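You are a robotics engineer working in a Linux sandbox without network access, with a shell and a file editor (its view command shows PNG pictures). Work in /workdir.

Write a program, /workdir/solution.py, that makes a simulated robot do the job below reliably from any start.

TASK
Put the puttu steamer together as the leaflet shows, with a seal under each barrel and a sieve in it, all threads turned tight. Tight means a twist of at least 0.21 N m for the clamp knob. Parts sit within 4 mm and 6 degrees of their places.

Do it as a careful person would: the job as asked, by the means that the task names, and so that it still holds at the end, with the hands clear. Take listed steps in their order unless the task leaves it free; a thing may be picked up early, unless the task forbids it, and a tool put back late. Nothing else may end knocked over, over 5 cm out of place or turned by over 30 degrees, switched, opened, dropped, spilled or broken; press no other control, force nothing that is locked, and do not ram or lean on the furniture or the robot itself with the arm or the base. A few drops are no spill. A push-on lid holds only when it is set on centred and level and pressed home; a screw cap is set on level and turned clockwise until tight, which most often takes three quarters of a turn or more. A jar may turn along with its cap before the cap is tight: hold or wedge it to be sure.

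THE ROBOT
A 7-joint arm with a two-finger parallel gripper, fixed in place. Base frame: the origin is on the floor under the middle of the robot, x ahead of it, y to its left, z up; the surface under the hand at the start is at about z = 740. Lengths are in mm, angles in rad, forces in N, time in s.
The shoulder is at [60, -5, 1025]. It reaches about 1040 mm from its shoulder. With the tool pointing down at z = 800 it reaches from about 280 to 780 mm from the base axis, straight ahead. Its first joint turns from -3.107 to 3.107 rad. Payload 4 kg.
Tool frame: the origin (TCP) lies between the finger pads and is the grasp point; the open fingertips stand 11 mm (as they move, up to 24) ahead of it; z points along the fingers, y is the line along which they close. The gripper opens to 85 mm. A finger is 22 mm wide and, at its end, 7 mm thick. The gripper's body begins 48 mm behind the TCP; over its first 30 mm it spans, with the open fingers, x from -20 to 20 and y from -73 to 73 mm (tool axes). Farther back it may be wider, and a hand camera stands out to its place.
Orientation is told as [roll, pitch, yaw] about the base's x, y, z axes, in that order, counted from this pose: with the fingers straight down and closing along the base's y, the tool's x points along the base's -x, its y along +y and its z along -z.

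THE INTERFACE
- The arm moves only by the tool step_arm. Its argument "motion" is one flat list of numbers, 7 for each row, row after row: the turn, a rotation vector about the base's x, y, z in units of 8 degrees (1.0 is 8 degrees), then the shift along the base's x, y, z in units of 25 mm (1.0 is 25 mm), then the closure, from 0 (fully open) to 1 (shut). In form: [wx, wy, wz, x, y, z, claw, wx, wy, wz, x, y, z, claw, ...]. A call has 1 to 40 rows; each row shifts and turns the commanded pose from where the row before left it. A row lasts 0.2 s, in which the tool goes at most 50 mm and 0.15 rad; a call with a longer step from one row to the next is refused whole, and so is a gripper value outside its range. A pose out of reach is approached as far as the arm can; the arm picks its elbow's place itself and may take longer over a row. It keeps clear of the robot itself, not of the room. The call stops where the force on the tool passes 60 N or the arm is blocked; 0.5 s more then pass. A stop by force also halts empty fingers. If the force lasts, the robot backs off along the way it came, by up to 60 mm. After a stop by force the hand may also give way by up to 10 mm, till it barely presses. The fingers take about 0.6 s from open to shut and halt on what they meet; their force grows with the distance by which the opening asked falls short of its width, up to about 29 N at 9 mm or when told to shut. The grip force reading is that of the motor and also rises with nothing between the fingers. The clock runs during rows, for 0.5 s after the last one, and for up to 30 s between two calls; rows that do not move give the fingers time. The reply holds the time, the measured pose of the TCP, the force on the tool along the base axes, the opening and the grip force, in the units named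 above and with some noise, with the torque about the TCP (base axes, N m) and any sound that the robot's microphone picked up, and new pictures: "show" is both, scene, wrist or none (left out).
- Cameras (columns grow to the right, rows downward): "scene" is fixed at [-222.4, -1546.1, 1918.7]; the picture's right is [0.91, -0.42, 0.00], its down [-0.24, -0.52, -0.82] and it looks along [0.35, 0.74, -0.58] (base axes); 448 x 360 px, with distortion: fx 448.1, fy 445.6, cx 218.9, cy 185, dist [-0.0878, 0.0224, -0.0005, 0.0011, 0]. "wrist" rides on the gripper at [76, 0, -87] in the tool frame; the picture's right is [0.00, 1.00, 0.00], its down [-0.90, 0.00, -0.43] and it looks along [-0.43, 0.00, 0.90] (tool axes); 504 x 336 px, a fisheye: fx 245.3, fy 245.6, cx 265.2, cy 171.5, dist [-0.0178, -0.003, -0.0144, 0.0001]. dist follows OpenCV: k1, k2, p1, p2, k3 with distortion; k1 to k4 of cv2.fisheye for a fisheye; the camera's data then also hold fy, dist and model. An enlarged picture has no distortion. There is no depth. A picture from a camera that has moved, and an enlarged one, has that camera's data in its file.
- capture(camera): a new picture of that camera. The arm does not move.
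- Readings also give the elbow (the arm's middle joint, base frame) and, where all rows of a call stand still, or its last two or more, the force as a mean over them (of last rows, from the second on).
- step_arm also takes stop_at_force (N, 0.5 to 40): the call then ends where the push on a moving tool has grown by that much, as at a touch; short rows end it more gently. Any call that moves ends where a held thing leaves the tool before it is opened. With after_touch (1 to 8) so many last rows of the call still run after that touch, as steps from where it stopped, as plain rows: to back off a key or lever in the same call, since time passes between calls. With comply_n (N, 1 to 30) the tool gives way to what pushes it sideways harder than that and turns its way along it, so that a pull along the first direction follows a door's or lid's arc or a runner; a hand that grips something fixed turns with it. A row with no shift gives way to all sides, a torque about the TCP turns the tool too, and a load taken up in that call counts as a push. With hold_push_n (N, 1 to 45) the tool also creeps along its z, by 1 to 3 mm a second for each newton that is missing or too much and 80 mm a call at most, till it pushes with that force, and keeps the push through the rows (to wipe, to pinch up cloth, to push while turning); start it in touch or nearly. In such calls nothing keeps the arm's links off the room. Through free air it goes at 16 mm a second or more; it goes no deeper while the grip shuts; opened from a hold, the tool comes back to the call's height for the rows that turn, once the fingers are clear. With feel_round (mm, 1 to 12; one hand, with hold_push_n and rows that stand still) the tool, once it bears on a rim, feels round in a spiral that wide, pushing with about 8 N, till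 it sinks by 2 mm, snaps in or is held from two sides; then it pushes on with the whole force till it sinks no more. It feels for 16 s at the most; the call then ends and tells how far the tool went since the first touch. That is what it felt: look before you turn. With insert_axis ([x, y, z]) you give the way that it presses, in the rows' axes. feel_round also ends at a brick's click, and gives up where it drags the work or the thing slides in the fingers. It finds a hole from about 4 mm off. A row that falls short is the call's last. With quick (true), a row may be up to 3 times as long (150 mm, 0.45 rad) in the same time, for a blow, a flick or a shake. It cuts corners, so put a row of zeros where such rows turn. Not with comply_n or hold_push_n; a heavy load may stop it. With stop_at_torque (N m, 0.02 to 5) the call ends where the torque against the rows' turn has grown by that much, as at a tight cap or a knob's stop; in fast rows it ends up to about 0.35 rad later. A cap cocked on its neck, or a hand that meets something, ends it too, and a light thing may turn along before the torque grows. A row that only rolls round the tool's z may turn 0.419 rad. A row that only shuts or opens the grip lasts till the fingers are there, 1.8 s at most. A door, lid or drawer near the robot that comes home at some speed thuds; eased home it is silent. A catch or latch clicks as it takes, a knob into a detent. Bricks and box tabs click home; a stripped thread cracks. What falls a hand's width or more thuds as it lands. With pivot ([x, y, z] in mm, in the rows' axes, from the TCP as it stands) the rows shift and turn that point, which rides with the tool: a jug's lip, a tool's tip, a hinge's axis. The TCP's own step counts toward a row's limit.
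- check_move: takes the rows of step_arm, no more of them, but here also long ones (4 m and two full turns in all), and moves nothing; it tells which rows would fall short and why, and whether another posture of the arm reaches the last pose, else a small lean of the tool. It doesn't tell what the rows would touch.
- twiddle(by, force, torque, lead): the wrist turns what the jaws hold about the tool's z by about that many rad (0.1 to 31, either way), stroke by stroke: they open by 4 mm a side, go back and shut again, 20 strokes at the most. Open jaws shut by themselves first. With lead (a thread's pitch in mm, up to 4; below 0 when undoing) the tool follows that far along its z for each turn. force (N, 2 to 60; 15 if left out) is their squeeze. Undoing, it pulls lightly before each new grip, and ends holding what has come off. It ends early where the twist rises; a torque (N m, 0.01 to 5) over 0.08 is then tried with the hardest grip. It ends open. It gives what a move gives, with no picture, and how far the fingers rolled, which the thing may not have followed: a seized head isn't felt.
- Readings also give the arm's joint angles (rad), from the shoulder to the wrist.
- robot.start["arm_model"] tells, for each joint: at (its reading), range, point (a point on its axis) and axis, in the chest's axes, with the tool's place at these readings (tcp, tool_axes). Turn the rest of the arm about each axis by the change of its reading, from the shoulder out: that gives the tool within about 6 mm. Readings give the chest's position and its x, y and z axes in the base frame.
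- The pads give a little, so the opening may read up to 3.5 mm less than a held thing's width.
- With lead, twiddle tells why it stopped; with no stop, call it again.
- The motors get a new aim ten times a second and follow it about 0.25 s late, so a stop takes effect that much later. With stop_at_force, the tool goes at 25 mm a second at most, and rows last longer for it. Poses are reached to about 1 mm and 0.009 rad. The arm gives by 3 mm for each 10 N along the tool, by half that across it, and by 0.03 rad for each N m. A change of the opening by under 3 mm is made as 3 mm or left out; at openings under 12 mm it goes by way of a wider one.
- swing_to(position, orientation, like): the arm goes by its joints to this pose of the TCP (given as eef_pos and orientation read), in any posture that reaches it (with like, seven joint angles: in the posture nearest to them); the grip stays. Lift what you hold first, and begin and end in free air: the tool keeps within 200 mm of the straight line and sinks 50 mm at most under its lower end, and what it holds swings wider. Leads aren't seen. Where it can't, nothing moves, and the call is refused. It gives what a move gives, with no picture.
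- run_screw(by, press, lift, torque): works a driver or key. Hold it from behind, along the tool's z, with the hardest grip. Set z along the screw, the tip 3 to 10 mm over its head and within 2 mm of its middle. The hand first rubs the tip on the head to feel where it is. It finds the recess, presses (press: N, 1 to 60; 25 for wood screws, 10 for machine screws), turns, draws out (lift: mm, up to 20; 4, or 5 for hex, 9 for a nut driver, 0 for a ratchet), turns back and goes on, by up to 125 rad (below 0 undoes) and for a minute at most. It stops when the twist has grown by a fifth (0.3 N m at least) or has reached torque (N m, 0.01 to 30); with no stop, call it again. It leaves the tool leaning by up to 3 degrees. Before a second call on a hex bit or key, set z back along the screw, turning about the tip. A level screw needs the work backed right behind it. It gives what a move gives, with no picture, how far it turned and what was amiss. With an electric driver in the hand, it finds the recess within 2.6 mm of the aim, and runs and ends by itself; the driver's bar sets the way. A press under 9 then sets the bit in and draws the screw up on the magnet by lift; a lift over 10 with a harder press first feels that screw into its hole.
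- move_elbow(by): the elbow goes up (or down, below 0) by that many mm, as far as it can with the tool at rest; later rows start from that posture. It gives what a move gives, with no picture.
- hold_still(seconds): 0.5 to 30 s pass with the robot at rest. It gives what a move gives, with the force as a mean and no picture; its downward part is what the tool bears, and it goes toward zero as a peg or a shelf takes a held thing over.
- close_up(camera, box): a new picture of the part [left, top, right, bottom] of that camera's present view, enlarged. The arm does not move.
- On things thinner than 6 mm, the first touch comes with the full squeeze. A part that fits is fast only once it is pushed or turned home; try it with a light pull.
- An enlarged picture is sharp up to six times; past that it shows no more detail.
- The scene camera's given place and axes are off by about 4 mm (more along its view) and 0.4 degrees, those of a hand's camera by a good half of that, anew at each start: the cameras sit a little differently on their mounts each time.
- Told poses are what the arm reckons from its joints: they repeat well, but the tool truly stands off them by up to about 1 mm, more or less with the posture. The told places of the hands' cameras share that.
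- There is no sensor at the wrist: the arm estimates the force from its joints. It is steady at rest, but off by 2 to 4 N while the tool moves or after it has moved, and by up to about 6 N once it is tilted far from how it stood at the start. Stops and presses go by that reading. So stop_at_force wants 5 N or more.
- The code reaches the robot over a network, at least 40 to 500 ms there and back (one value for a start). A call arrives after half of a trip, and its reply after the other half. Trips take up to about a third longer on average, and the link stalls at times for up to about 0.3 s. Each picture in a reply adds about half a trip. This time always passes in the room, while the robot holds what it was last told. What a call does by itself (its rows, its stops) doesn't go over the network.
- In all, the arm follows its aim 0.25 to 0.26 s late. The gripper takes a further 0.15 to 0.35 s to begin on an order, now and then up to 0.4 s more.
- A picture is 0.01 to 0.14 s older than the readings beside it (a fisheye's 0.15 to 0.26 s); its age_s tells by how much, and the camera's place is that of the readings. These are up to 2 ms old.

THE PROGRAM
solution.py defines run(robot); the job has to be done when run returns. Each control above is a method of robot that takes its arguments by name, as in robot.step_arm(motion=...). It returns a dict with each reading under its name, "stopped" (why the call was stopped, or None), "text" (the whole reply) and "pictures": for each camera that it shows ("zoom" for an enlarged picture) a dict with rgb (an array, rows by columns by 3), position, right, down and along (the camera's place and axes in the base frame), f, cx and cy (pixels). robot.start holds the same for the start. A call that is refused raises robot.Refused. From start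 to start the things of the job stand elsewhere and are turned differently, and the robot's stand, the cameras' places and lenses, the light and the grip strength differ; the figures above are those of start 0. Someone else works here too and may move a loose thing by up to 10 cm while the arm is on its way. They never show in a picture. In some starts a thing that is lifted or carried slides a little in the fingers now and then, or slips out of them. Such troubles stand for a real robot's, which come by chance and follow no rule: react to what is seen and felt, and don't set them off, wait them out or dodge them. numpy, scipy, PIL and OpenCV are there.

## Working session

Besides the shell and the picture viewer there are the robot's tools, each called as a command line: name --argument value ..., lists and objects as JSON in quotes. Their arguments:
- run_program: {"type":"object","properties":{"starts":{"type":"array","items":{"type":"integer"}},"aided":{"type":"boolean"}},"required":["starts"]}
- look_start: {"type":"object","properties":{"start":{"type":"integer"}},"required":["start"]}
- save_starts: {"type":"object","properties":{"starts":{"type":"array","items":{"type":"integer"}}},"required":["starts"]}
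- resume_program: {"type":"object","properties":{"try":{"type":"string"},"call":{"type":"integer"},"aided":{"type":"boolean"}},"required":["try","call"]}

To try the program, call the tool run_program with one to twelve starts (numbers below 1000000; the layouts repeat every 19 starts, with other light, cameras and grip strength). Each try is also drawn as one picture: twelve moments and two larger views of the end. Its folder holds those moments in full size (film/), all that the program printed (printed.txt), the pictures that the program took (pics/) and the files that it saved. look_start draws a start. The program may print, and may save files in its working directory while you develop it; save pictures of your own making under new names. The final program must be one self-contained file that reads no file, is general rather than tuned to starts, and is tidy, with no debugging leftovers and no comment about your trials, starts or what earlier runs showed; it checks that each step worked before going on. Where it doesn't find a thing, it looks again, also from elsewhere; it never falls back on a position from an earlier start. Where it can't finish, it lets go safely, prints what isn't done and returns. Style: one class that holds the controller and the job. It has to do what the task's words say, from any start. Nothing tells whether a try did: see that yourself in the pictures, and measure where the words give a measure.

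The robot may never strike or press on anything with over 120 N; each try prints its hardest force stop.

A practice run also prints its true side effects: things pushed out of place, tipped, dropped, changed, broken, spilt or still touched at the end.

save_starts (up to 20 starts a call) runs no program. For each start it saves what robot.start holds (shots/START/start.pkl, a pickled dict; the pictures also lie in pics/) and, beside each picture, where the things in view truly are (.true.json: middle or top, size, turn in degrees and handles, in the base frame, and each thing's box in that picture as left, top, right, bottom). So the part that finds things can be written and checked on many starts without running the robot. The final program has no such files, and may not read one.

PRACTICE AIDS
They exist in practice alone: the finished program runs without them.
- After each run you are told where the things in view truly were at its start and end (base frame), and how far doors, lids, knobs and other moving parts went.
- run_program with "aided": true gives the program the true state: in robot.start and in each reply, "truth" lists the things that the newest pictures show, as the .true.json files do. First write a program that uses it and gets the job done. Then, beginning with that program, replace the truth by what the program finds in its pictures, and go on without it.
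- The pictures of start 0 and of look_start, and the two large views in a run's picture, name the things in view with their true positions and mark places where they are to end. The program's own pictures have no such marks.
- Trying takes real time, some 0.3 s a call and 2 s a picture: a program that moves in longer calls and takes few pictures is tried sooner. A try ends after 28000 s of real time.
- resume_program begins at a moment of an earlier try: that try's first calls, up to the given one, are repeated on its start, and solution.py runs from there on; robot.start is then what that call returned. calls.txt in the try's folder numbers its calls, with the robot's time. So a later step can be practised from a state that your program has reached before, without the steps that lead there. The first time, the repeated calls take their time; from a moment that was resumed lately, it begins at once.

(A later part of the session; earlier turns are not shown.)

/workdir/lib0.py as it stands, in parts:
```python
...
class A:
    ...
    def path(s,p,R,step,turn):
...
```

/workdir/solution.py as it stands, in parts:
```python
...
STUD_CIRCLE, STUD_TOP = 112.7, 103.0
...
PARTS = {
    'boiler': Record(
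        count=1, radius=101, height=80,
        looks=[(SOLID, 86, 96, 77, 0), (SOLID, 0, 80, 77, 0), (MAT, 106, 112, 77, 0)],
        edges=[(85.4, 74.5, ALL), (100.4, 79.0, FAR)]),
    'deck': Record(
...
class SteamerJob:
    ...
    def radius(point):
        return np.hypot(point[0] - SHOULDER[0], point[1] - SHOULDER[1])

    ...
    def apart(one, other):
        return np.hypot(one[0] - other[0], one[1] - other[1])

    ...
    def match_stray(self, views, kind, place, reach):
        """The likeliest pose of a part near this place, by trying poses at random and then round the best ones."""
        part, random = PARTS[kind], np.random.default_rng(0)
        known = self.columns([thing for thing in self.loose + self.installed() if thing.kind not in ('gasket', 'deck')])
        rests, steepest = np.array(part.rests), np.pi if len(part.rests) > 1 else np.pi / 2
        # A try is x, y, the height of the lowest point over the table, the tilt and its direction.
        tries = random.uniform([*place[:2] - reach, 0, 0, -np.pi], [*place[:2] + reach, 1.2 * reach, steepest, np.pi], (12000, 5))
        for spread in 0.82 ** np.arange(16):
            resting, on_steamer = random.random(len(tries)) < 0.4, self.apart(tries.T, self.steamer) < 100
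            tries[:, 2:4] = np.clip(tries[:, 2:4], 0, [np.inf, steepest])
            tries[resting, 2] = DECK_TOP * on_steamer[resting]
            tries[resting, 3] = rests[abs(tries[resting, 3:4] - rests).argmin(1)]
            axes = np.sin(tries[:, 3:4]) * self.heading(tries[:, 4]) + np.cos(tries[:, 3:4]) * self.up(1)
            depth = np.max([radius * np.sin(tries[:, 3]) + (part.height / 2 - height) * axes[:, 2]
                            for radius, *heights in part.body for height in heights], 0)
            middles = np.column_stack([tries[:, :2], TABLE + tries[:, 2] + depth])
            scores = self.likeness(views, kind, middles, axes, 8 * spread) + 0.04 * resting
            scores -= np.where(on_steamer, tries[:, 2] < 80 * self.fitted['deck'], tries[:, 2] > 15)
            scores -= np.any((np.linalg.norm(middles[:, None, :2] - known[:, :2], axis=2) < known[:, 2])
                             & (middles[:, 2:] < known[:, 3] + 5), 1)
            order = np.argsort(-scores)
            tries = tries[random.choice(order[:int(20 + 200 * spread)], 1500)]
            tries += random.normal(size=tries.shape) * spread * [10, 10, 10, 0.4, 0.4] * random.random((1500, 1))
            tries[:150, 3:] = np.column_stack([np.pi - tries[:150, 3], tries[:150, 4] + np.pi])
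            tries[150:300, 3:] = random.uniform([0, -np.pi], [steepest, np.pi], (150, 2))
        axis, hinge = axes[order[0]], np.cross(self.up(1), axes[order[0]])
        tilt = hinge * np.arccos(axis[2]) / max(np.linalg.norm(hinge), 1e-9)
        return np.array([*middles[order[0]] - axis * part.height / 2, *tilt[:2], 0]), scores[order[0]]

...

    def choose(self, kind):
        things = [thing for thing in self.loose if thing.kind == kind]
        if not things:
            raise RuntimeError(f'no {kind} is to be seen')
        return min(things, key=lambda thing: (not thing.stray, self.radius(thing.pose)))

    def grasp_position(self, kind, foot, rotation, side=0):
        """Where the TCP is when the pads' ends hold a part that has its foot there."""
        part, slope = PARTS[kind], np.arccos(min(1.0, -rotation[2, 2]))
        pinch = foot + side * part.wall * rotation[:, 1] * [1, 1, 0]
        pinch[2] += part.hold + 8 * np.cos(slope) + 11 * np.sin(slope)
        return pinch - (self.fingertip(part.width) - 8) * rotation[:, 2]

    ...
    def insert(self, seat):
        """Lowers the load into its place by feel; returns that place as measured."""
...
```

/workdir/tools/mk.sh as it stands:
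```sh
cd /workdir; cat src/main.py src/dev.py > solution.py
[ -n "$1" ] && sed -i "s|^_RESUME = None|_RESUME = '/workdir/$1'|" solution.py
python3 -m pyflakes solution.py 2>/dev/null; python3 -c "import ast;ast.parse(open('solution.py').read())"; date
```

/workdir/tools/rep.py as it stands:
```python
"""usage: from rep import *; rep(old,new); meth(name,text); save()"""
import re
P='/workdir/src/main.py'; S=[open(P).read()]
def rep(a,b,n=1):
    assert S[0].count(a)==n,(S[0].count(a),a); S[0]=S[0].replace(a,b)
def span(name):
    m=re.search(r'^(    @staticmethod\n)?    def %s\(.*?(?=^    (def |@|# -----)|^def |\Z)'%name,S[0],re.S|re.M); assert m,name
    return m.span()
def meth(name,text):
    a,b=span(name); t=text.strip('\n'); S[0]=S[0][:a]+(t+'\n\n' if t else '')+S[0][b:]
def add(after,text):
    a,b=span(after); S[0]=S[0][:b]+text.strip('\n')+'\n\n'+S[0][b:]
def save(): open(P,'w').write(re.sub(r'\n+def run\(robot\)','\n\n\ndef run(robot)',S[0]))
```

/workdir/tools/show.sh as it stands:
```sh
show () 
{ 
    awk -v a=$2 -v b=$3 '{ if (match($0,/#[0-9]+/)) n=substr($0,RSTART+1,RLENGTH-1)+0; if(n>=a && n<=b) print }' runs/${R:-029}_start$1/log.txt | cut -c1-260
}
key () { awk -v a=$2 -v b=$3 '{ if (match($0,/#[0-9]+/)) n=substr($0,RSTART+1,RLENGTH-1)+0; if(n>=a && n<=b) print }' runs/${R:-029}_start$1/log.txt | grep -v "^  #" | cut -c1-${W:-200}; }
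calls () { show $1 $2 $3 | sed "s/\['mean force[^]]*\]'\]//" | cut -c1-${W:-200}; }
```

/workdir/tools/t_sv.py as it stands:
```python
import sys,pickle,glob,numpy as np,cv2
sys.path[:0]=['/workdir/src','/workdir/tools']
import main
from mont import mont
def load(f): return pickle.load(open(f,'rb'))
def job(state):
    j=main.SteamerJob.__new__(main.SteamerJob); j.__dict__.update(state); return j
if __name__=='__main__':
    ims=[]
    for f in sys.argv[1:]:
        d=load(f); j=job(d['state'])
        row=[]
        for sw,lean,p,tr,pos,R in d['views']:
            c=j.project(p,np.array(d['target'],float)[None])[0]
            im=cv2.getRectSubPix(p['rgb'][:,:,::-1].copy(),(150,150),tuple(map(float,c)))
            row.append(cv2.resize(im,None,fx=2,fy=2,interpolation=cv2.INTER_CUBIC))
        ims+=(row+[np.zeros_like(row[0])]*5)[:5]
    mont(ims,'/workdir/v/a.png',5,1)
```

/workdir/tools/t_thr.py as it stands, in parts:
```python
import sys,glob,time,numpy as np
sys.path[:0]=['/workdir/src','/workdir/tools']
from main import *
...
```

View /workdir/v/a.png

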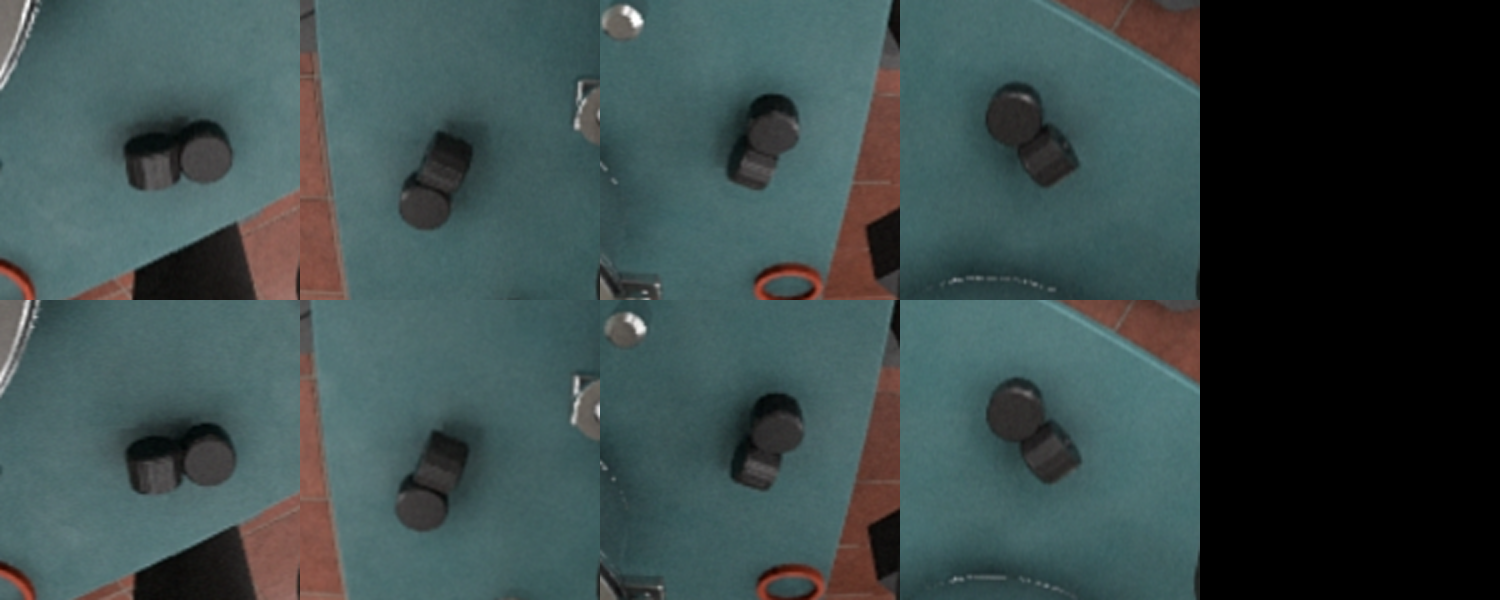

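```bash
cd /workdir; cat > /tmp/e2.py <<'EOF'
import sys; sys.path.insert(0,'/workdir/tools')
from rep import *
meth('choose','''
    def choose(self, kind):
        """The next part to take: a stray on the steamer first, one on the table when its neighbours are gone."""
        def rank(thing):
            in_the_way = self.apart(thing.pose, self.steamer) < STUD_CIRCLE + PARTS[kind].radius
            return thing.stray * (-1 if in_the_way else 1), self.radius(thing.pose)

        things = [thing for thing in self.loose if thing.kind == kind]
        if not things:
            raise RuntimeError(f'no {kind} is to be seen')
        return min(things, key=rank)
''')
rep("""        rests, steepest = np.array(part.rests), np.pi if len(part.rests) > 1 else np.pi / 2
""","""        known[:, 2] += min(part.height / 2, *(piece[0] for piece in part.body)) - 3
        rests, steepest = np.array(part.rests), np.pi if len(part.rests) > 1 else np.pi / 2
""")
save()
EOF
python3 /tmp/e2.py
sed -i "s/^_P = .*/_P = {'gasket': 0, 'deck': 0, 'knob': 0.35, 'weight': 0.6, 'seal': 0.15, 'barrel': 0.5, 'sieve': 0.5, 'lid': 0.5}/; s/^_SEED = .*/_SEED = 1/" src/exp3.py
sed -i "s/^def job(state):/def job(state):\n    state.setdefault('pointing',np.zeros(3))/" tools/t_sv.py
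python3 tools/t_thr.py 'runs/035_start2/stray_*.pkl' 2>&1 | tail; bash tools/mk.sh; cat src/exp3.py >> solution.py
```

```text
035_start2/stray_111_knob.pkl            n4 s 0.37 [ 134. -322.  755.] tilt 90 
035_start2/stray_142_knob.pkl            n4 s 0.43 [ 134. -322.  755.] tilt 90 
035_start2/stray_175_knob.pkl            n4 s 0.45 [ 134. -318.  755.] tilt 90 
035_start2/stray_214_knob.pkl            n4 s 0.41 [ 136. -317.  755.] tilt 90 
035_start2/stray_259_knob.pkl            n4 s 0.43 [ 136. -317.  758.] tilt 94 
035_start2/stray_298_knob.pkl            n4 s 0.41 [ 135. -318.  755.] tilt 90 
035_start2/stray_337_knob.pkl            n4 s 0.41 [ 136. -317.  755.] tilt 90 
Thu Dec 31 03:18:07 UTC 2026
```

run_program --starts '[0,1,2,3,4,7,8,11,14,16]' --aided true

```text
start 0: the program ran to its end; ended at 1793 s after 768 calls; force stops 0; side effects: none; picture: runs/036_start0/film.png
truly, at the start (base frame, mm): boiler gasket middle [477.0, -374.0, 744.0], turned -85.0 degrees; nozzle deck middle [493.0, 147.0, 755.0], turned -92.0 degrees; vent weight middle [398.0, 292.0, 756.0], turned 91.0 degrees; nozzle seal middle [254.0, 10.0, 744.0], turned 114.0 degrees; puttu barrel middle [646.0, 410.0, 808.0], turned -137.0 degrees; barrel sieve middle [276.0, -597.0, 792.0], turned -146.0 degrees; barrel lid middle [406.0, -570.0, 756.0], turned 168.0 degrees; nozzle seal middle [503.0, 334.0, 744.0], turned 52.0 degrees; puttu barrel middle [354.0, 355.0, 808.0], turned 47.0 degrees; barrel sieve middle [664.0, -484.0, 792.0], turned -1.0 degrees; barrel lid middle [251.0, -240.0, 756.0], turned 65.0 degrees; nozzle seal middle [288.0, 151.0, 744.0], turned 31.0 degrees; puttu barrel middle [614.0, 314.0, 808.0], turned -88.0 degrees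; barrel sieve middle [350.0, -718.0, 792.0], turned -7.0 degrees; barrel lid middle [578.0, -632.0, 756.0], turned -31.0 degrees; clamp knob middle [614.0, -100.0, 751.0], turned 140.0 degrees
truly, at the end (base frame, mm): boiler gasket middle [449.0, -120.0, 819.0], turned -102.0 degrees; nozzle deck middle [457.0, -108.0, 839.0], turned 150.0 degrees; vent weight middle [398.0, 292.0, 756.0], turned 91.0 degrees; nozzle seal middle [254.0, 10.0, 744.0], turned 114.0 degrees; puttu barrel middle [646.0, 410.0, 808.0], turned -137.0 degrees; barrel sieve middle [276.0, -597.0, 792.0], turned -146.0 degrees; barrel lid middle [406.0, -570.0, 756.0], turned 168.0 degrees; nozzle seal middle [503.0, 334.0, 744.0], turned 52.0 degrees; puttu barrel middle [354.0, 355.0, 808.0], turned 47.0 degrees; barrel sieve middle [664.0, -484.0, 792.0], turned -1.0 degrees; barrel lid middle [251.0, -240.0, 756.0], turned 65.0 degrees; nozzle seal middle [288.0, 151.0, 744.0], turned 31.0 degrees; puttu barrel middle [614.0, 314.0, 808.0], turned -88.0 degrees; barrel sieve middle [350.0, -718.0, 792.0], turned -7.0 degrees; barrel lid middle [578.0, -632.0, 756.0], turned -31.0 degrees; clamp knob middle [614.0, -100.0, 751.0], turned 140.0 degrees
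(forced) the knob left the fingers
the knob is not where it was
the knob is not where it was
the knob is not where it was
the knob is not where it was
the knob is not where it was
the knob is not where it was
the knob is not where it was
the knob is not where it was
the knob is not where it was
no way on after 10 tries
not done: 3 x seal, 3 x lid, 3 x sieve, 1 x weight, 2 x knob, 3 x barrel, tightening the knobs

start 1: the program ran to its end; ended at 2245 s after 1153 calls; force stops 0; side effects: pt barrel2 on the floor; picture: runs/036_start1/film.png
truly, at the start (base frame, mm): boiler gasket middle [653.0, -386.0, 744.0], turned -94.0 degrees; nozzle deck middle [576.0, 155.0, 755.0], turned -90.0 degrees; vent weight middle [346.0, -12.0, 756.0], turned 92.0 degrees; nozzle seal middle [410.0, 64.0, 744.0], turned -76.0 degrees; puttu barrel middle [434.0, 352.0, 808.0], turned -34.0 degrees; barrel sieve middle [359.0, -559.0, 792.0], turned 108.0 degrees; barrel lid middle [484.0, -690.0, 756.0], turned -139.0 degrees; nozzle seal middle [394.0, 180.0, 744.0], turned -98.0 degrees; puttu barrel middle [821.0, 240.0, 808.0], turned -49.0 degrees; barrel sieve middle [545.0, -568.0, 792.0], turned 115.0 degrees; barrel lid middle [459.0, -493.0, 756.0], turned -69.0 degrees; nozzle seal middle [394.0, 261.0, 744.0], turned -96.0 degrees; puttu barrel middle [493.0, 439.0, 808.0], turned 6.0 degrees; barrel sieve middle [697.0, -573.0, 792.0], turned 155.0 degrees; barrel lid middle [349.0, -664.0, 756.0], turned 110.0 degrees; clamp knob middle [385.0, -294.0, 751.0], turned 73.0 degrees
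truly, at the end (base frame, mm): boiler gasket middle [551.0, -120.0, 819.0], turned -135.0 degrees; nozzle deck middle [558.0, -109.0, 839.0], turned 150.0 degrees; vent weight middle [551.0, -121.0, 852.0], turned 66.0 degrees; nozzle seal middle [524.0, -167.0, 832.0], turned -58.0 degrees; puttu barrel middle [523.0, -168.0, 904.0], turned -97.0 degrees; barrel sieve middle [359.0, -559.0, 792.0], turned 108.0 degrees; barrel lid middle [484.0, -690.0, 756.0], turned -139.0 degrees; nozzle seal middle [605.0, -121.0, 832.0], turned -140.0 degrees; puttu barrel middle [606.0, -121.0, 904.0], turned -71.0 degrees; barrel sieve middle [545.0, -568.0, 792.0], turned 115.0 degrees; barrel lid middle [459.0, -493.0, 756.0], turned -69.0 degrees; nozzle seal middle [523.0, -74.0, 832.0], turned -158.0 degrees; puttu barrel middle [164.0, 259.0, 48.0], turned -30.0 degrees; barrel sieve middle [697.0, -573.0, 792.0], turned 155.0 degrees; barrel lid middle [349.0, -664.0, 756.0], turned 110.0 degrees; clamp knob middle [437.0, -121.0, 840.0], turned -18.0 degrees
(forced) the knob left the fingers
the knob had to be set upright
(forced) the weight left the fingers
the weight had to be set upright
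(forced) the barrel left the fingers
the barrel had to be set upright
the arm fell short
(forced) the barrel left the fingers
no barrel is to be seen
no barrel is to be seen
no barrel is to be seen
no barrel is to be seen
no barrel is to be seen
no barrel is to be seen
no barrel is to be seen
no way on after 10 tries
not done: 3 x lid, 3 x sieve, 1 x barrel

start 2: the program ran to its end; ended at 1594 s after 715 calls; force stops 0; side effects: none; picture: runs/036_start2/film.png
truly, at the start (base frame, mm): boiler gasket middle [140.0, -604.0, 744.0], turned -134.0 degrees; nozzle deck middle [520.0, -185.0, 755.0], turned -135.0 degrees; vent weight middle [510.0, -378.0, 756.0], turned -10.0 degrees; nozzle seal middle [220.0, -182.0, 744.0], turned -156.0 degrees; puttu barrel middle [742.0, -275.0, 808.0], turned 22.0 degrees; barrel sieve middle [-90.0, -651.0, 792.0], turned -169.0 degrees; barrel lid middle [-31.0, -563.0, 756.0], turned -132.0 degrees; nozzle seal middle [321.0, -139.0, 744.0], turned -173.0 degrees; puttu barrel middle [683.0, -39.0, 808.0], turned -143.0 degrees; barrel sieve middle [74.0, -443.0, 792.0], turned -5.0 degrees; barrel lid middle [120.0, -819.0, 756.0], turned -12.0 degrees; nozzle seal middle [530.0, 56.0, 744.0], turned -60.0 degrees; puttu barrel middle [648.0, -382.0, 808.0], turned 37.0 degrees; barrel sieve middle [238.0, -758.0, 792.0], turned -60.0 degrees; barrel lid middle [-56.0, -771.0, 756.0], turned -76.0 degrees; clamp knob middle [-116.0, -533.0, 751.0], turned 173.0 degrees
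truly, at the end (base frame, mm): boiler gasket middle [303.0, -403.0, 819.0], turned -155.0 degrees; nozzle deck middle [318.0, -400.0, 839.0], turned 105.0 degrees; vent weight middle [510.0, -378.0, 756.0], turned -10.0 degrees; nozzle seal middle [220.0, -182.0, 744.0], turned -156.0 degrees; puttu barrel middle [742.0, -275.0, 808.0], turned 22.0 degrees; barrel sieve middle [-90.0, -651.0, 792.0], turned -169.0 degrees; barrel lid middle [-31.0, -563.0, 756.0], turned -132.0 degrees; nozzle seal middle [321.0, -139.0, 744.0], turned -173.0 degrees; puttu barrel middle [683.0, -39.0, 808.0], turned -143.0 degrees; barrel sieve middle [74.0, -443.0, 792.0], turned -5.0 degrees; barrel lid middle [120.0, -819.0, 756.0], turned -12.0 degrees; nozzle seal middle [530.0, 56.0, 744.0], turned -60.0 degrees; puttu barrel middle [648.0, -382.0, 808.0], turned 37.0 degrees; barrel sieve middle [238.0, -758.0, 792.0], turned -60.0 degrees; barrel lid middle [-56.0, -771.0, 756.0], turned -76.0 degrees; clamp knob middle [275.0, -513.0, 840.0], turned 86.0 degrees
(forced) the knob left the fingers
the knob had to be set upright
the knob had to be set upright
the knob had to be set upright
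the arm fell short
the knob had to be set upright
the knob had to be set upright
the arm fell short
the knob had to be set upright
the arm fell short
the arm fell short
no way on after 10 tries
not done: 3 x seal, 3 x lid, 3 x sieve, 1 x weight, 1 x knob, 3 x barrel, tightening the knobs

start 3: the program ran to its end; ended at 1428 s after 719 calls; force stops 0; side effects: none; picture: runs/036_start3/film.png
truly, at the start (base frame, mm): boiler gasket middle [174.0, -608.0, 744.0], turned 133.0 degrees; nozzle deck middle [714.0, -258.0, 755.0], turned 137.0 degrees; vent weight middle [258.0, -298.0, 756.0], turned -141.0 degrees; nozzle seal middle [364.0, -149.0, 744.0], turned 74.0 degrees; puttu barrel middle [525.0, -72.0, 808.0], turned 174.0 degrees; barrel sieve middle [14.0, -691.0, 792.0], turned -32.0 degrees; barrel lid middle [103.0, -469.0, 756.0], turned -125.0 degrees; nozzle seal middle [595.0, 13.0, 744.0], turned 30.0 degrees; puttu barrel middle [815.0, -36.0, 808.0], turned -108.0 degrees; barrel sieve middle [141.0, -875.0, 792.0], turned 89.0 degrees; barrel lid middle [-159.0, -699.0, 756.0], turned 58.0 degrees; nozzle seal middle [469.0, -210.0, 744.0], turned 22.0 degrees; puttu barrel middle [686.0, 57.0, 808.0], turned 53.0 degrees; barrel sieve middle [324.0, -842.0, 792.0], turned 7.0 degrees; barrel lid middle [-75.0, -653.0, 756.0], turned 21.0 degrees; clamp knob middle [29.0, -563.0, 751.0], turned -138.0 degrees
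truly, at the end (base frame, mm): boiler gasket middle [374.0, -402.0, 819.0], turned -161.0 degrees; nozzle deck middle [386.0, -400.0, 839.0], turned 105.0 degrees; vent weight middle [399.0, -387.0, 839.0], turned 81.0 degrees; nozzle seal middle [364.0, -149.0, 744.0], turned 74.0 degrees; puttu barrel middle [525.0, -72.0, 808.0], turned 174.0 degrees; barrel sieve middle [14.0, -691.0, 792.0], turned -32.0 degrees; barrel lid middle [103.0, -469.0, 756.0], turned -125.0 degrees; nozzle seal middle [595.0, 13.0, 744.0], turned 30.0 degrees; puttu barrel middle [815.0, -36.0, 808.0], turned -108.0 degrees; barrel sieve middle [141.0, -875.0, 792.0], turned 89.0 degrees; barrel lid middle [-159.0, -699.0, 756.0], turned 58.0 degrees; nozzle seal middle [469.0, -210.0, 744.0], turned 22.0 degrees; puttu barrel middle [686.0, 57.0, 808.0], turned 53.0 degrees; barrel sieve middle [324.0, -842.0, 792.0], turned 7.0 degrees; barrel lid middle [-75.0, -653.0, 756.0], turned 21.0 degrees; clamp knob middle [484.0, -373.0, 840.0], turned 114.0 degrees
(forced) the weight left the fingers
the fingers met something on their way to the weight
the fingers met something on their way to the weight
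the fingers met something on their way to the weight
the fingers met something on their way to the weight
the fingers met something on their way to the weight
the fingers met something on their way to the weight
the fingers met something on their way to the weight
the fingers met something on their way to the weight
the fingers met something on their way to the weight
no way on after 10 tries
not done: 3 x seal, 3 x lid, 3 x sieve, 1 x weight, 3 x barrel

start 4: the program ran to its end; ended at 3337 s after 1549 calls; force stops 0; side effects: pt sieve0 on the floor; picture: runs/036_start4/film.png
truly, at the start (base frame, mm): boiler gasket middle [577.0, -329.0, 744.0], turned 172.0 degrees; nozzle deck middle [560.0, 191.0, 755.0], turned -91.0 degrees; vent weight middle [371.0, 212.0, 756.0], turned 160.0 degrees; nozzle seal middle [369.0, 137.0, 744.0], turned 163.0 degrees; puttu barrel middle [479.0, 375.0, 808.0], turned -70.0 degrees; barrel sieve middle [537.0, -533.0, 792.0], turned -80.0 degrees; barrel lid middle [381.0, -296.0, 756.0], turned 68.0 degrees; nozzle seal middle [388.0, 290.0, 744.0], turned 167.0 degrees; puttu barrel middle [593.0, 441.0, 808.0], turned 10.0 degrees; barrel sieve middle [452.0, -609.0, 792.0], turned -9.0 degrees; barrel lid middle [602.0, -628.0, 756.0], turned 87.0 degrees; nozzle seal middle [373.0, 449.0, 744.0], turned -66.0 degrees; puttu barrel middle [763.0, 327.0, 808.0], turned 39.0 degrees; barrel sieve middle [672.0, -494.0, 792.0], turned 45.0 degrees; barrel lid middle [371.0, -626.0, 756.0], turned 82.0 degrees; clamp knob middle [345.0, -464.0, 751.0], turned -9.0 degrees
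truly, at the end (base frame, mm): boiler gasket middle [549.0, -69.0, 819.0], turned -118.0 degrees; nozzle deck middle [536.0, -70.0, 839.0], turned -90.0 degrees; vent weight middle [550.0, -70.0, 852.0], turned -14.0 degrees; nozzle seal middle [523.0, -117.0, 832.0], turned 164.0 degrees; puttu barrel middle [522.0, -117.0, 904.0], turned -125.0 degrees; barrel sieve middle [40.0, -442.0, 14.0], turned -117.0 degrees; barrel lid middle [382.0, -292.0, 756.0], turned 66.0 degrees; nozzle seal middle [603.0, -70.0, 832.0], turned 94.0 degrees; puttu barrel middle [603.0, -71.0, 904.0], turned -38.0 degrees; barrel sieve middle [521.0, -117.0, 911.0], turned 37.0 degrees; barrel lid middle [602.0, -628.0, 756.0], turned 87.0 degrees; nozzle seal middle [522.0, -23.0, 832.0], turned -124.0 degrees; puttu barrel middle [522.0, -23.0, 904.0], turned 11.0 degrees; barrel sieve middle [602.0, -71.0, 911.0], turned 71.0 degrees; barrel lid middle [371.0, -626.0, 756.0], turned 82.0 degrees; clamp knob middle [607.0, -169.0, 840.0], turned -98.0 degrees
(forced) the knob left the fingers
the knob is not where it was
(forced) the weight left the fingers
the weight had to be set upright
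(forced) the barrel left the fingers
(forced) the barrel left the fingers
(forced) the sieve left the fingers
(forced) the sieve left the fingers
the sieve had to be set upright
the sieve had to be set upright
the sieve had to be set upright
the sieve had to be set upright
(forced) the sieve left the fingers
no sieve is to be seen
no sieve is to be seen
no sieve is to be seen
no sieve is to be seen
no sieve is to be seen
no sieve is to be seen
no sieve is to be seen
no way on after 10 tries
not done: 3 x lid, 1 x sieve

start 7: the program ran to its end; ended at 2326 s after 1110 calls; force stops 0; side effects: none; picture: runs/036_start7/film.png
truly, at the start (base frame, mm): boiler gasket middle [457.0, -452.0, 744.0], turned 1.0 degrees; nozzle deck middle [461.0, 130.0, 755.0], turned -82.0 degrees; vent weight middle [272.0, -102.0, 756.0], turned 147.0 degrees; nozzle seal middle [263.0, 286.0, 744.0], turned -155.0 degrees; puttu barrel middle [273.0, 201.0, 808.0], turned -131.0 degrees; barrel sieve middle [483.0, -761.0, 792.0], turned 140.0 degrees; barrel lid middle [489.0, -613.0, 756.0], turned 44.0 degrees; nozzle seal middle [274.0, 44.0, 744.0], turned -105.0 degrees; puttu barrel middle [727.0, 159.0, 808.0], turned 115.0 degrees; barrel sieve middle [310.0, -638.0, 792.0], turned -172.0 degrees; barrel lid middle [343.0, -759.0, 756.0], turned -154.0 degrees; nozzle seal middle [437.0, 403.0, 744.0], turned -41.0 degrees; puttu barrel middle [588.0, 336.0, 808.0], turned -24.0 degrees; barrel sieve middle [739.0, -431.0, 792.0], turned 103.0 degrees; barrel lid middle [269.0, -488.0, 756.0], turned -61.0 degrees; clamp knob middle [253.0, -305.0, 751.0], turned 69.0 degrees
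truly, at the end (base frame, mm): boiler gasket middle [451.0, -168.0, 819.0], turned -1.0 degrees; nozzle deck middle [458.0, -156.0, 839.0], turned 150.0 degrees; nozzle seal middle [506.0, -168.0, 832.0], turned 125.0 degrees; puttu barrel middle [424.0, -214.0, 904.0], turned 155.0 degrees; barrel lid middle [504.0, -168.0, 975.0], turned 78.0 degrees; nozzle seal middle [425.0, -215.0, 832.0], turned 151.0 degrees; puttu barrel middle [424.0, -122.0, 904.0], turned -72.0 degrees; barrel lid middle [423.0, -121.0, 975.0], turned -102.0 degrees; nozzle seal middle [425.0, -121.0, 832.0], turned -109.0 degrees; puttu barrel middle [505.0, -168.0, 904.0], turned -77.0 degrees; barrel lid middle [424.0, -214.0, 975.0], turned -21.0 degrees; clamp knob middle [509.0, -266.0, 840.0], turned -54.0 degrees; clamp knob middle [337.0, -169.0, 840.0], turned 132.0 degrees; clamp knob middle [507.0, -69.0, 840.0], turned -91.0 degrees; puttu boiler middle [439.0, -168.0, 792.0], turned -89.0 degrees
(forced) the knob left the fingers
the knob had to be set upright
(forced) the weight left the fingers
the weight had to be set upright
(forced) the seal left the fingers
(forced) the barrel left the fingers
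the arm fell short
(forced) the sieve left the fingers
the sieve had to be set upright
(forced) the lid left the fingers
the steamer is put together

start 8: the program ran to its end; ended at 1828 s after 946 calls; force stops 0; side effects: none; picture: runs/036_start8/film.png
truly, at the start (base frame, mm): boiler gasket middle [508.0, -284.0, 744.0], turned -86.0 degrees; nozzle deck middle [493.0, 245.0, 755.0], turned -90.0 degrees; vent weight middle [241.0, 186.0, 756.0], turned -46.0 degrees; nozzle seal middle [268.0, 112.0, 744.0], turned 106.0 degrees; puttu barrel middle [331.0, 383.0, 808.0], turned -85.0 degrees; barrel sieve middle [602.0, -524.0, 792.0], turned -108.0 degrees; barrel lid middle [380.0, -463.0, 756.0], turned 41.0 degrees; nozzle seal middle [306.0, 204.0, 744.0], turned -79.0 degrees; puttu barrel middle [519.0, 540.0, 808.0], turned -133.0 degrees; barrel sieve middle [525.0, -442.0, 792.0], turned 37.0 degrees; barrel lid middle [279.0, -544.0, 756.0], turned -173.0 degrees; nozzle seal middle [336.0, 520.0, 744.0], turned -166.0 degrees; puttu barrel middle [524.0, 423.0, 808.0], turned 9.0 degrees; barrel sieve middle [762.0, -405.0, 792.0], turned 45.0 degrees; barrel lid middle [488.0, -571.0, 756.0], turned 6.0 degrees; clamp knob middle [265.0, -154.0, 751.0], turned -78.0 degrees
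truly, at the end (base frame, mm): boiler gasket middle [450.0, -22.0, 819.0], turned -10.0 degrees; nozzle deck middle [436.0, -21.0, 839.0], turned -90.0 degrees; vent weight middle [407.0, 59.0, 844.0], turned -105.0 degrees; nozzle seal middle [268.0, 112.0, 744.0], turned 106.0 degrees; puttu barrel middle [331.0, 383.0, 808.0], turned -85.0 degrees; barrel sieve middle [602.0, -524.0, 792.0], turned -108.0 degrees; barrel lid middle [380.0, -463.0, 756.0], turned 41.0 degrees; nozzle seal middle [306.0, 204.0, 744.0], turned -79.0 degrees; puttu barrel middle [519.0, 540.0, 808.0], turned -133.0 degrees; barrel sieve middle [525.0, -442.0, 792.0], turned 37.0 degrees; barrel lid middle [279.0, -544.0, 756.0], turned -173.0 degrees; nozzle seal middle [336.0, 520.0, 744.0], turned -166.0 degrees; puttu barrel middle [524.0, 423.0, 808.0], turned 9.0 degrees; barrel sieve middle [762.0, -405.0, 792.0], turned 45.0 degrees; barrel lid middle [488.0, -571.0, 756.0], turned 6.0 degrees; clamp knob middle [336.0, -22.0, 840.0], turned -174.0 degrees
(forced) the knob left the fingers
(forced) the knob left the fingers
the knob had to be set upright
the knob had to be set upright
the knob had to be set upright
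(forced) the weight left the fingers
no weight is to be seen
no weight is to be seen
no weight is to be seen
no weight is to be seen
no weight is to be seen
no weight is to be seen
no weight is to be seen
no weight is to be seen
no weight is to be seen
no way on after 10 tries
not done: 3 x seal, 3 x lid, 3 x sieve, 1 x weight, 3 x barrel

start 11: the program ran to its end; ended at 2606 s after 1185 calls; force stops 0; side effects: none; picture: runs/036_start11/film.png
truly, at the start (base frame, mm): boiler gasket middle [683.0, -392.0, 744.0], turned 74.0 degrees; nozzle deck middle [476.0, 205.0, 755.0], turned -90.0 degrees; vent weight middle [325.0, -282.0, 756.0], turned 29.0 degrees; nozzle seal middle [304.0, 146.0, 744.0], turned 148.0 degrees; puttu barrel middle [389.0, 486.0, 808.0], turned -103.0 degrees; barrel sieve middle [294.0, -552.0, 792.0], turned 178.0 degrees; barrel lid middle [245.0, -365.0, 756.0], turned 62.0 degrees; nozzle seal middle [361.0, 386.0, 744.0], turned 34.0 degrees; puttu barrel middle [686.0, 380.0, 808.0], turned 109.0 degrees; barrel sieve middle [409.0, -459.0, 792.0], turned -42.0 degrees; barrel lid middle [475.0, -601.0, 756.0], turned 70.0 degrees; nozzle seal middle [292.0, 267.0, 744.0], turned 149.0 degrees; puttu barrel middle [480.0, 382.0, 808.0], turned 3.0 degrees; barrel sieve middle [486.0, -494.0, 792.0], turned 12.0 degrees; barrel lid middle [412.0, -333.0, 756.0], turned 93.0 degrees; clamp knob middle [325.0, -334.0, 751.0], turned 125.0 degrees
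truly, at the end (base frame, mm): boiler gasket middle [450.0, -69.0, 819.0], turned 18.0 degrees; nozzle deck middle [437.0, -69.0, 839.0], turned -90.0 degrees; vent weight middle [451.0, -69.0, 852.0], turned -21.0 degrees; puttu barrel middle [423.0, -117.0, 904.0], turned -176.0 degrees; barrel lid middle [423.0, -116.0, 975.0], turned 107.0 degrees; nozzle seal middle [424.0, -22.0, 832.0], turned -72.0 degrees; puttu barrel middle [504.0, -70.0, 904.0], turned 69.0 degrees; barrel lid middle [422.0, -23.0, 975.0], turned 120.0 degrees; nozzle seal middle [505.0, -69.0, 832.0], turned 94.0 degrees; puttu barrel middle [423.0, -23.0, 904.0], turned -35.0 degrees; barrel lid middle [504.0, -70.0, 975.0], turned 126.0 degrees; clamp knob middle [507.0, -168.0, 840.0], turned 40.0 degrees; clamp knob middle [336.0, -70.0, 840.0], turned -31.0 degrees; clamp knob middle [507.0, 29.0, 840.0], turned -144.0 degrees; puttu boiler middle [438.0, -69.0, 792.0], turned -90.0 degrees
(forced) the knob left the fingers
the knob had to be set upright
(forced) the weight left the fingers
the weight had to be set upright
(forced) the barrel left the fingers
the barrel had to be set upright
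(forced) the sieve left the fingers
the sieve had to be set upright
the sieve had to be set upright
(forced) the lid left the fingers
(forced) the lid left the fingers
the steamer is put together

start 14: the program ran to its end; ended at 3369 s after 1533 calls; force stops 0; side effects: none; picture: runs/036_start14/film.png
truly, at the start (base frame, mm): boiler gasket middle [601.0, -406.0, 744.0], turned -95.0 degrees; nozzle deck middle [584.0, 158.0, 755.0], turned -95.0 degrees; vent weight middle [634.0, -62.0, 756.0], turned 136.0 degrees; nozzle seal middle [310.0, -140.0, 744.0], turned -165.0 degrees; puttu barrel middle [632.0, 367.0, 808.0], turned -43.0 degrees; barrel sieve middle [753.0, -522.0, 792.0], turned 82.0 degrees; barrel lid middle [414.0, -488.0, 756.0], turned -137.0 degrees; nozzle seal middle [323.0, 89.0, 744.0], turned 179.0 degrees; puttu barrel middle [325.0, 436.0, 808.0], turned -179.0 degrees; barrel sieve middle [354.0, -314.0, 792.0], turned -172.0 degrees; barrel lid middle [502.0, -641.0, 756.0], turned 13.0 degrees; nozzle seal middle [283.0, 350.0, 744.0], turned -169.0 degrees; puttu barrel middle [373.0, 282.0, 808.0], turned 37.0 degrees; barrel sieve middle [645.0, -560.0, 792.0], turned -154.0 degrees; barrel lid middle [302.0, -610.0, 756.0], turned 151.0 degrees; clamp knob middle [318.0, -252.0, 751.0], turned 56.0 degrees
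truly, at the end (base frame, mm): nozzle deck middle [506.0, -109.0, 839.0], turned 150.0 degrees; vent weight middle [500.0, -121.0, 852.0], turned 97.0 degrees; nozzle seal middle [553.0, -121.0, 832.0], turned -152.0 degrees; puttu barrel middle [532.0, 303.0, 808.0], turned -44.0 degrees; barrel sieve middle [753.0, -522.0, 792.0], turned 82.0 degrees; barrel lid middle [414.0, -488.0, 756.0], turned -137.0 degrees; nozzle seal middle [472.0, -167.0, 832.0], turned -175.0 degrees; puttu barrel middle [472.0, -167.0, 904.0], turned 101.0 degrees; barrel sieve middle [354.0, -314.0, 792.0], turned -172.0 degrees; barrel lid middle [502.0, -641.0, 756.0], turned 13.0 degrees; nozzle seal middle [472.0, -73.0, 832.0], turned 85.0 degrees; puttu barrel middle [553.0, -120.0, 904.0], turned -7.0 degrees; barrel sieve middle [645.0, -560.0, 792.0], turned -154.0 degrees; barrel lid middle [302.0, -610.0, 756.0], turned 151.0 degrees; clamp knob middle [386.0, -121.0, 840.0], turned -78.0 degrees; clamp knob middle [557.0, -220.0, 840.0], turned 70.0 degrees
the deck is not where it was
(forced) the barrel left the fingers
(forced) the barrel left the fingers
the barrel had to be set upright
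no barrel is to be seen
no barrel is to be seen
no barrel is to be seen
no barrel is to be seen
no barrel is to be seen
no barrel is to be seen
no barrel is to be seen
no barrel is to be seen
no barrel is to be seen
no barrel is to be seen
no way on after 10 tries
not done: 3 x lid, 3 x sieve, 1 x barrel

start 16: the program ran to its end; ended at 1360 s after 696 calls; force stops 0; side effects: none; picture: runs/036_start16/film.png
truly, at the start (base frame, mm): boiler gasket middle [509.0, -375.0, 744.0], turned -84.0 degrees; nozzle deck middle [528.0, 146.0, 755.0], turned -86.0 degrees; vent weight middle [263.0, 104.0, 756.0], turned 123.0 degrees; nozzle seal middle [260.0, -111.0, 744.0], turned 17.0 degrees; puttu barrel middle [378.0, 432.0, 808.0], turned -56.0 degrees; barrel sieve middle [357.0, -323.0, 792.0], turned 8.0 degrees; barrel lid middle [306.0, -703.0, 756.0], turned -96.0 degrees; nozzle seal middle [486.0, 360.0, 744.0], turned 95.0 degrees; puttu barrel middle [349.0, 238.0, 808.0], turned 121.0 degrees; barrel sieve middle [433.0, -532.0, 792.0], turned 151.0 degrees; barrel lid middle [350.0, -606.0, 756.0], turned -167.0 degrees; nozzle seal middle [258.0, 317.0, 744.0], turned -163.0 degrees; puttu barrel middle [397.0, 329.0, 808.0], turned 17.0 degrees; barrel sieve middle [288.0, -485.0, 792.0], turned -90.0 degrees; barrel lid middle [612.0, -599.0, 756.0], turned 120.0 degrees; clamp knob middle [315.0, -384.0, 751.0], turned 7.0 degrees
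truly, at the end (base frame, mm): boiler gasket middle [449.0, -122.0, 819.0], turned -103.0 degrees; nozzle deck middle [456.0, -109.0, 839.0], turned 150.0 degrees; vent weight middle [189.0, 69.0, 57.0], turned 82.0 degrees; nozzle seal middle [260.0, -111.0, 744.0], turned 17.0 degrees; puttu barrel middle [378.0, 432.0, 808.0], turned -56.0 degrees; barrel sieve middle [357.0, -323.0, 792.0], turned 8.0 degrees; barrel lid middle [306.0, -703.0, 756.0], turned -96.0 degrees; nozzle seal middle [486.0, 360.0, 744.0], turned 95.0 degrees; puttu barrel middle [349.0, 238.0, 808.0], turned 121.0 degrees; barrel sieve middle [433.0, -532.0, 792.0], turned 151.0 degrees; barrel lid middle [350.0, -606.0, 756.0], turned -167.0 degrees; nozzle seal middle [258.0, 317.0, 744.0], turned -163.0 degrees; puttu barrel middle [397.0, 329.0, 808.0], turned 17.0 degrees; barrel sieve middle [288.0, -485.0, 792.0], turned -90.0 degrees; barrel lid middle [612.0, -599.0, 756.0], turned 120.0 degrees; clamp knob middle [506.0, -220.0, 840.0], turned -12.0 degrees
(forced) the weight left the fingers
no weight is to be seen
no weight is to be seen
no weight is to be seen
no weight is to be seen
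no weight is to be seen
no weight is to be seen
no weight is to be seen
no weight is to be seen
no weight is to be seen
no way on after 10 tries
not done: 3 x seal, 3 x lid, 3 x sieve, 1 x weight, 3 x barrel
```

```bash
cd /workdir; for s in 0 1 2 3 4 7 8 11 14 16; do echo "== $s"; grep -E "^DROP|NEWPLACE" runs/036_start$s/log.txt | cut -c1-110 | awk '/^DROP/{print; n=0; next} n<2{print "     " $0; n++}'; done
```

```text
== 0
DROP ('knob', 1) #153 15 of 20 [ 497.5 -211.8  895.4]
== 1
DROP ('knob', 2) #183 14 of 24 [ 587.8 -104.1  904. ]
DROP ('weight', 0) #343 8 of 16 [504.  -87.7 913. ]
     NEWPLACE #399 vent weight [510. 152. 786.] 0
     NEWPLACE #549 puttu barrel [426. 328. 767.] 90
DROP ('barrel', 1) #549 3 of 31 [439.8 383.2 922. ]
     NEWPLACE #798 puttu barrel [420.  49. 766.] 90
DROP ('barrel', 2) #798 8 of 19 [532.7  43.7 979.5]
     NEWPLACE #799 puttu barrel [275. 150. 749.] 122
     NEWPLACE #800 puttu barrel [154. 243.  51.] 115
== 2
DROP ('knob', 1) #141 5 of 17 [ 175.7 -407.2  894.7]
== 3
     NEWPLACE #42 boiler gasket [ 173. -599.  744.] 0
DROP ('weight', 0) #241 12 of 15 [ 368.6 -383.   919.8]
== 4
DROP ('knob', 2) #195 4 of 30 [ 503.9 -396.5  826. ]
DROP ('weight', 0) #329 14 of 20 [542.8 -66.4 917.9]
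     NEWPLACE #388 vent weight [647. 270. 756.] 0
DROP ('barrel', 1) #512 6 of 33 [490.5 323.  923.3]
DROP ('barrel', 2) #616 3 of 26 [680.4 288.9 925.4]
DROP ('sieve', 0) #751 4 of 31 [ 458.6 -445.1  911.8]
DROP ('sieve', 1) #836 8 of 32 [ 501.3 -356.1  912.2]
     NEWPLACE #919 barrel sieve [ 514. -327.  792.] 87
     NEWPLACE #921 barrel sieve [ 518. -329.  754.] 99
DROP ('sieve', 2) #1204 12 of 36 [ 486.6 -285.9  912.8]
     NEWPLACE #1205 barrel sieve [ 337. -429.  754.] 99
     NEWPLACE #1206 barrel sieve [ 214. -517.  104.] 135
== 7
DROP ('knob', 1) #143 13 of 18 [ 497.  -260.6  896. ]
     NEWPLACE #223 clamp knob [ 461. -448.  782.] 1
DROP ('weight', 0) #395 5 of 15 [ 357.9 -134.7  913.8]
     NEWPLACE #439 vent weight [ 287. -349.  786.] 0
DROP ('seal', 0) #516 4 of 19 [342.5 -21.3 839.1]
     NEWPLACE #655 puttu barrel [485. 140. 766.] 90
DROP ('barrel', 2) #655 7 of 26 [563.7  75.5 922.8]
     NEWPLACE #872 barrel sieve [ 622. -444.  754.] 99
DROP ('sieve', 1) #872 3 of 31 [ 658.5 -384.9  912.3]
DROP ('lid', 0) #1015 5 of 25 [ 336.5 -390.4  836.9]
== 8
DROP ('knob', 0) #79 5 of 13 [307.8 -12.5 888.4]
     NEWPLACE #173 clamp knob [ 504. -208.  752.] 176
DROP ('knob', 1) #173 7 of 19 [ 426.1 -226.6  855.3]
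     NEWPLACE #360 clamp knob [ 485. -348.  755.] 88
     NEWPLACE #409 clamp knob [ 510. -348.  751.] 0
DROP ('weight', 0) #495 12 of 20 [422.1  30.3 914. ]
== 11
     NEWPLACE #46 boiler gasket [ 691. -390.  745.] 0
DROP ('knob', 2) #189 8 of 29 [ 420.3 -297.5  839.4]
DROP ('weight', 0) #332 12 of 18 [443.7 -65.1 916.1]
     NEWPLACE #466 vent weight [ 502. -320.  811.] 67
     NEWPLACE #467 vent weight [ 611. -398.  789.] 21
DROP ('barrel', 0) #583 11 of 31 [498.3 131.  954.6]
     NEWPLACE #584 puttu barrel [571.  79. 766.] 90
     NEWPLACE #845 barrel sieve [ 477. -254.  756.] 96
DROP ('sieve', 0) #845 9 of 29 [ 418.2 -283.8  925.5]
     NEWPLACE #846 barrel sieve [ 521. -263.  754.] 99
     NEWPLACE #939 barrel sieve [ 519. -297.  754.] 99
DROP ('lid', 1) #1068 2 of 25 [ 428.7 -299.5  836.2]
     NEWPLACE #1126 barrel lid [ 380. -424.  756.] 0
DROP ('lid', 2) #1126 9 of 39 [ 390.4 -397.4  838.4]
== 14
     NEWPLACE #52 boiler gasket [ 610. -411.  745.] 0
     NEWPLACE #56 clamp knob [ 334. -391.  751.] 0
DROP ('barrel', 0) #373 10 of 27 [470.6  71.5 966.6]
     NEWPLACE #374 puttu barrel [631. 151. 766.] 90
     NEWPLACE #375 puttu barrel [653. 177. 766.] 90
DROP ('barrel', 1) #451 6 of 29 [525.  265.9 924.4]
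== 16
     NEWPLACE #251 vent weight [189.  68.  57.] 93
DROP ('weight', 0) #251 3 of 19 [319.1  77.4 833.4]
```

```bash
cd /workdir; . tools/show.sh; R=036; W=190; key 0 150 260 | grep -v ELBOW | head -24; grep END runs/036_start0/log.txt | grep -o "('knob[^)]*)"; echo; key 2 140 720 | grep -E "MATCH|PLAN_R|SET_D|PRINT|NEWPL|HELD" | head -50
```

```text
PLAN_PLACING #152 t350.7 [3.14 0.  ]
DROP ('knob', 1) #153 15 of 20 [ 497.5 -211.8  895.4]
PRINT (forced) the knob left the fingers
DETECT #175 t396.7 (None, array([ 451.02, -119.66,  740.  ,    0.  ,    0.  ,    3.14]), ['barrel'], [('sea', 289, 151), ('sea', 504, 336), ('sea', 254, 11), ('lid', 251, -241), ('lid', 579,
DETECT #189 t423.5 (None, array([ 451.02, -119.66,  740.  ,    0.  ,    0.  ,    3.14]), ['barrel'], [('sea', 504, 336), ('sea', 254, 11), ('sea', 289, 151), ('lid', 579, -631), ('lid', 409,
SUSPECTS #189 t423.5 [array([666.25, 426.25, 740.  ]), array([661.25, 496.25, 740.  ]), array([736.25, 438.75, 740.  ])]
MATCH_STRAY #197 t448.6 ('knob', 4, 'score -0.09', array([ 357.68, -155.58,  755.01]), 90, [])
MATCH_STRAY #219 t501.3 ('knob', 4, 'score -0.03', array([641.44, 417.65, 763.37]), 43, [])
MATCH_STRAY #237 t549.1 ('knob', 4, 'score -0.09', array([712.38, 539.87, 751.  ]), 0, [])
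MATCH_STRAY #255 t596.8 ('knob', 4, 'score 0.08', array([714.44, 389.76, 755.01]), 90, [])
('knob', [614.0, -100.0, 751.0], 0)

PRINT (forced) the knob left the fingers
MATCH_STRAY #175 t389.0 ('knob', 4, 'score 1.09', array([ 137.25, -399.58,  751.02]), 180, [])
PLAN_RESCUE #229 t545.3 ('knob', array([ -1.38, 406.36, 766.44,   1.19,  -0.1 ,   0.  ]), 30)
SET_DOWN #241 t584.7 [ -0.42 514.41 777.8    3.14   1.    -0.02]
PRINT the knob had to be set upright
MATCH_STRAY #272 t654.4 ('knob', 4, 'score 0.50', array([ 550.  , -216.3 ,  755.01]), 90, [])
PLAN_RESCUE #280 t668.6 ('knob', array([ -0.42, 526.73, 769.49,   3.22,   0.5 ,  -0.  ]), 30)
SET_DOWN #291 t701.2 [ -0.41 511.55 793.63   3.14  -0.5    0.  ]
PRINT the knob had to be set upright
MATCH_STRAY #320 t766.1 ('knob', 4, 'score 1.15', array([ 516.94, -201.77,  751.02]), 180, [])
PLAN_RESCUE #326 t777.8 ('knob', array([ -0.41, 506.56, 767.4 ,   3.61,  -0.5 ,   0.  ]), 30)
SET_DOWN #338 t812.1 [ -0.32 517.38 776.37   3.14   1.     0.01]
PRINT the knob had to be set upright
MATCH_STRAY #377 t896.2 ('knob', 4, 'score 0.47', array([ 582.37, -175.75,  755.01]), 90, [])
PLAN_RESCUE #385 t910.5 ('knob', array([ -0.32, 536.26, 763.92,   3.14,   1.  ,  -0.  ]), 30)
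PRINT the arm fell short
MATCH_STRAY #418 t987.4 ('knob', 4, 'score 0.45', array([ 582.45, -175.24,  755.01]), 90, [])
PLAN_RESCUE #426 t1001.7 ('knob', array([ -0.32, 542.17, 769.49,   3.21,   0.5 ,   0.  ]), 30)
SET_DOWN #437 t1034.0 [ -0.37 502.13 795.03   3.14  -0.5    0.  ]
PRINT the knob had to be set upright
MATCH_STRAY #468 t1102.2 ('knob', 4, 'score 1.14', array([ 527.25, -174.07,  751.02]), 180, [])
PLAN_RESCUE #476 t1116.5 ('knob', array([ -0.36, 505.74, 767.4 ,   2.69,  -0.5 ,  -0.  ]), 30)
SET_DOWN #488 t1150.5 [ -0.32 518.15 777.39   3.14   1.    -0.  ]
PRINT the knob had to be set upright
MATCH_STRAY #527 t1234.6 ('knob', 4, 'score 0.46', array([ 583.5 , -171.57,  755.01]), 90, [])
PLAN_RESCUE #535 t1248.9 ('knob', array([ -0.32, 536.02, 763.92,   3.15,   1.  ,   0.  ]), 30)
PRINT the arm fell short
MATCH_STRAY #564 t1321.1 ('knob', 4, 'score 0.47', array([ 584.27, -171.59,  755.01]), 90, [])
PLAN_RESCUE #566 t1326.6 ('knob', array([ -0.32, 536.75, 763.92,   3.16,   1.  ,  -0.  ]), 30)
SET_DOWN #581 t1370.2 [ -0.32 495.16 788.4    3.14  -0.5   -0.  ]
PRINT the knob had to be set upright
PRINT the arm fell short
PRINT the arm fell short
PRINT no way on after 10 tries
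PRINT not done: 3 x seal, 3 x lid, 3 x sieve, 1 x weight, 1 x knob, 3 x barrel, tightening the knobs
```

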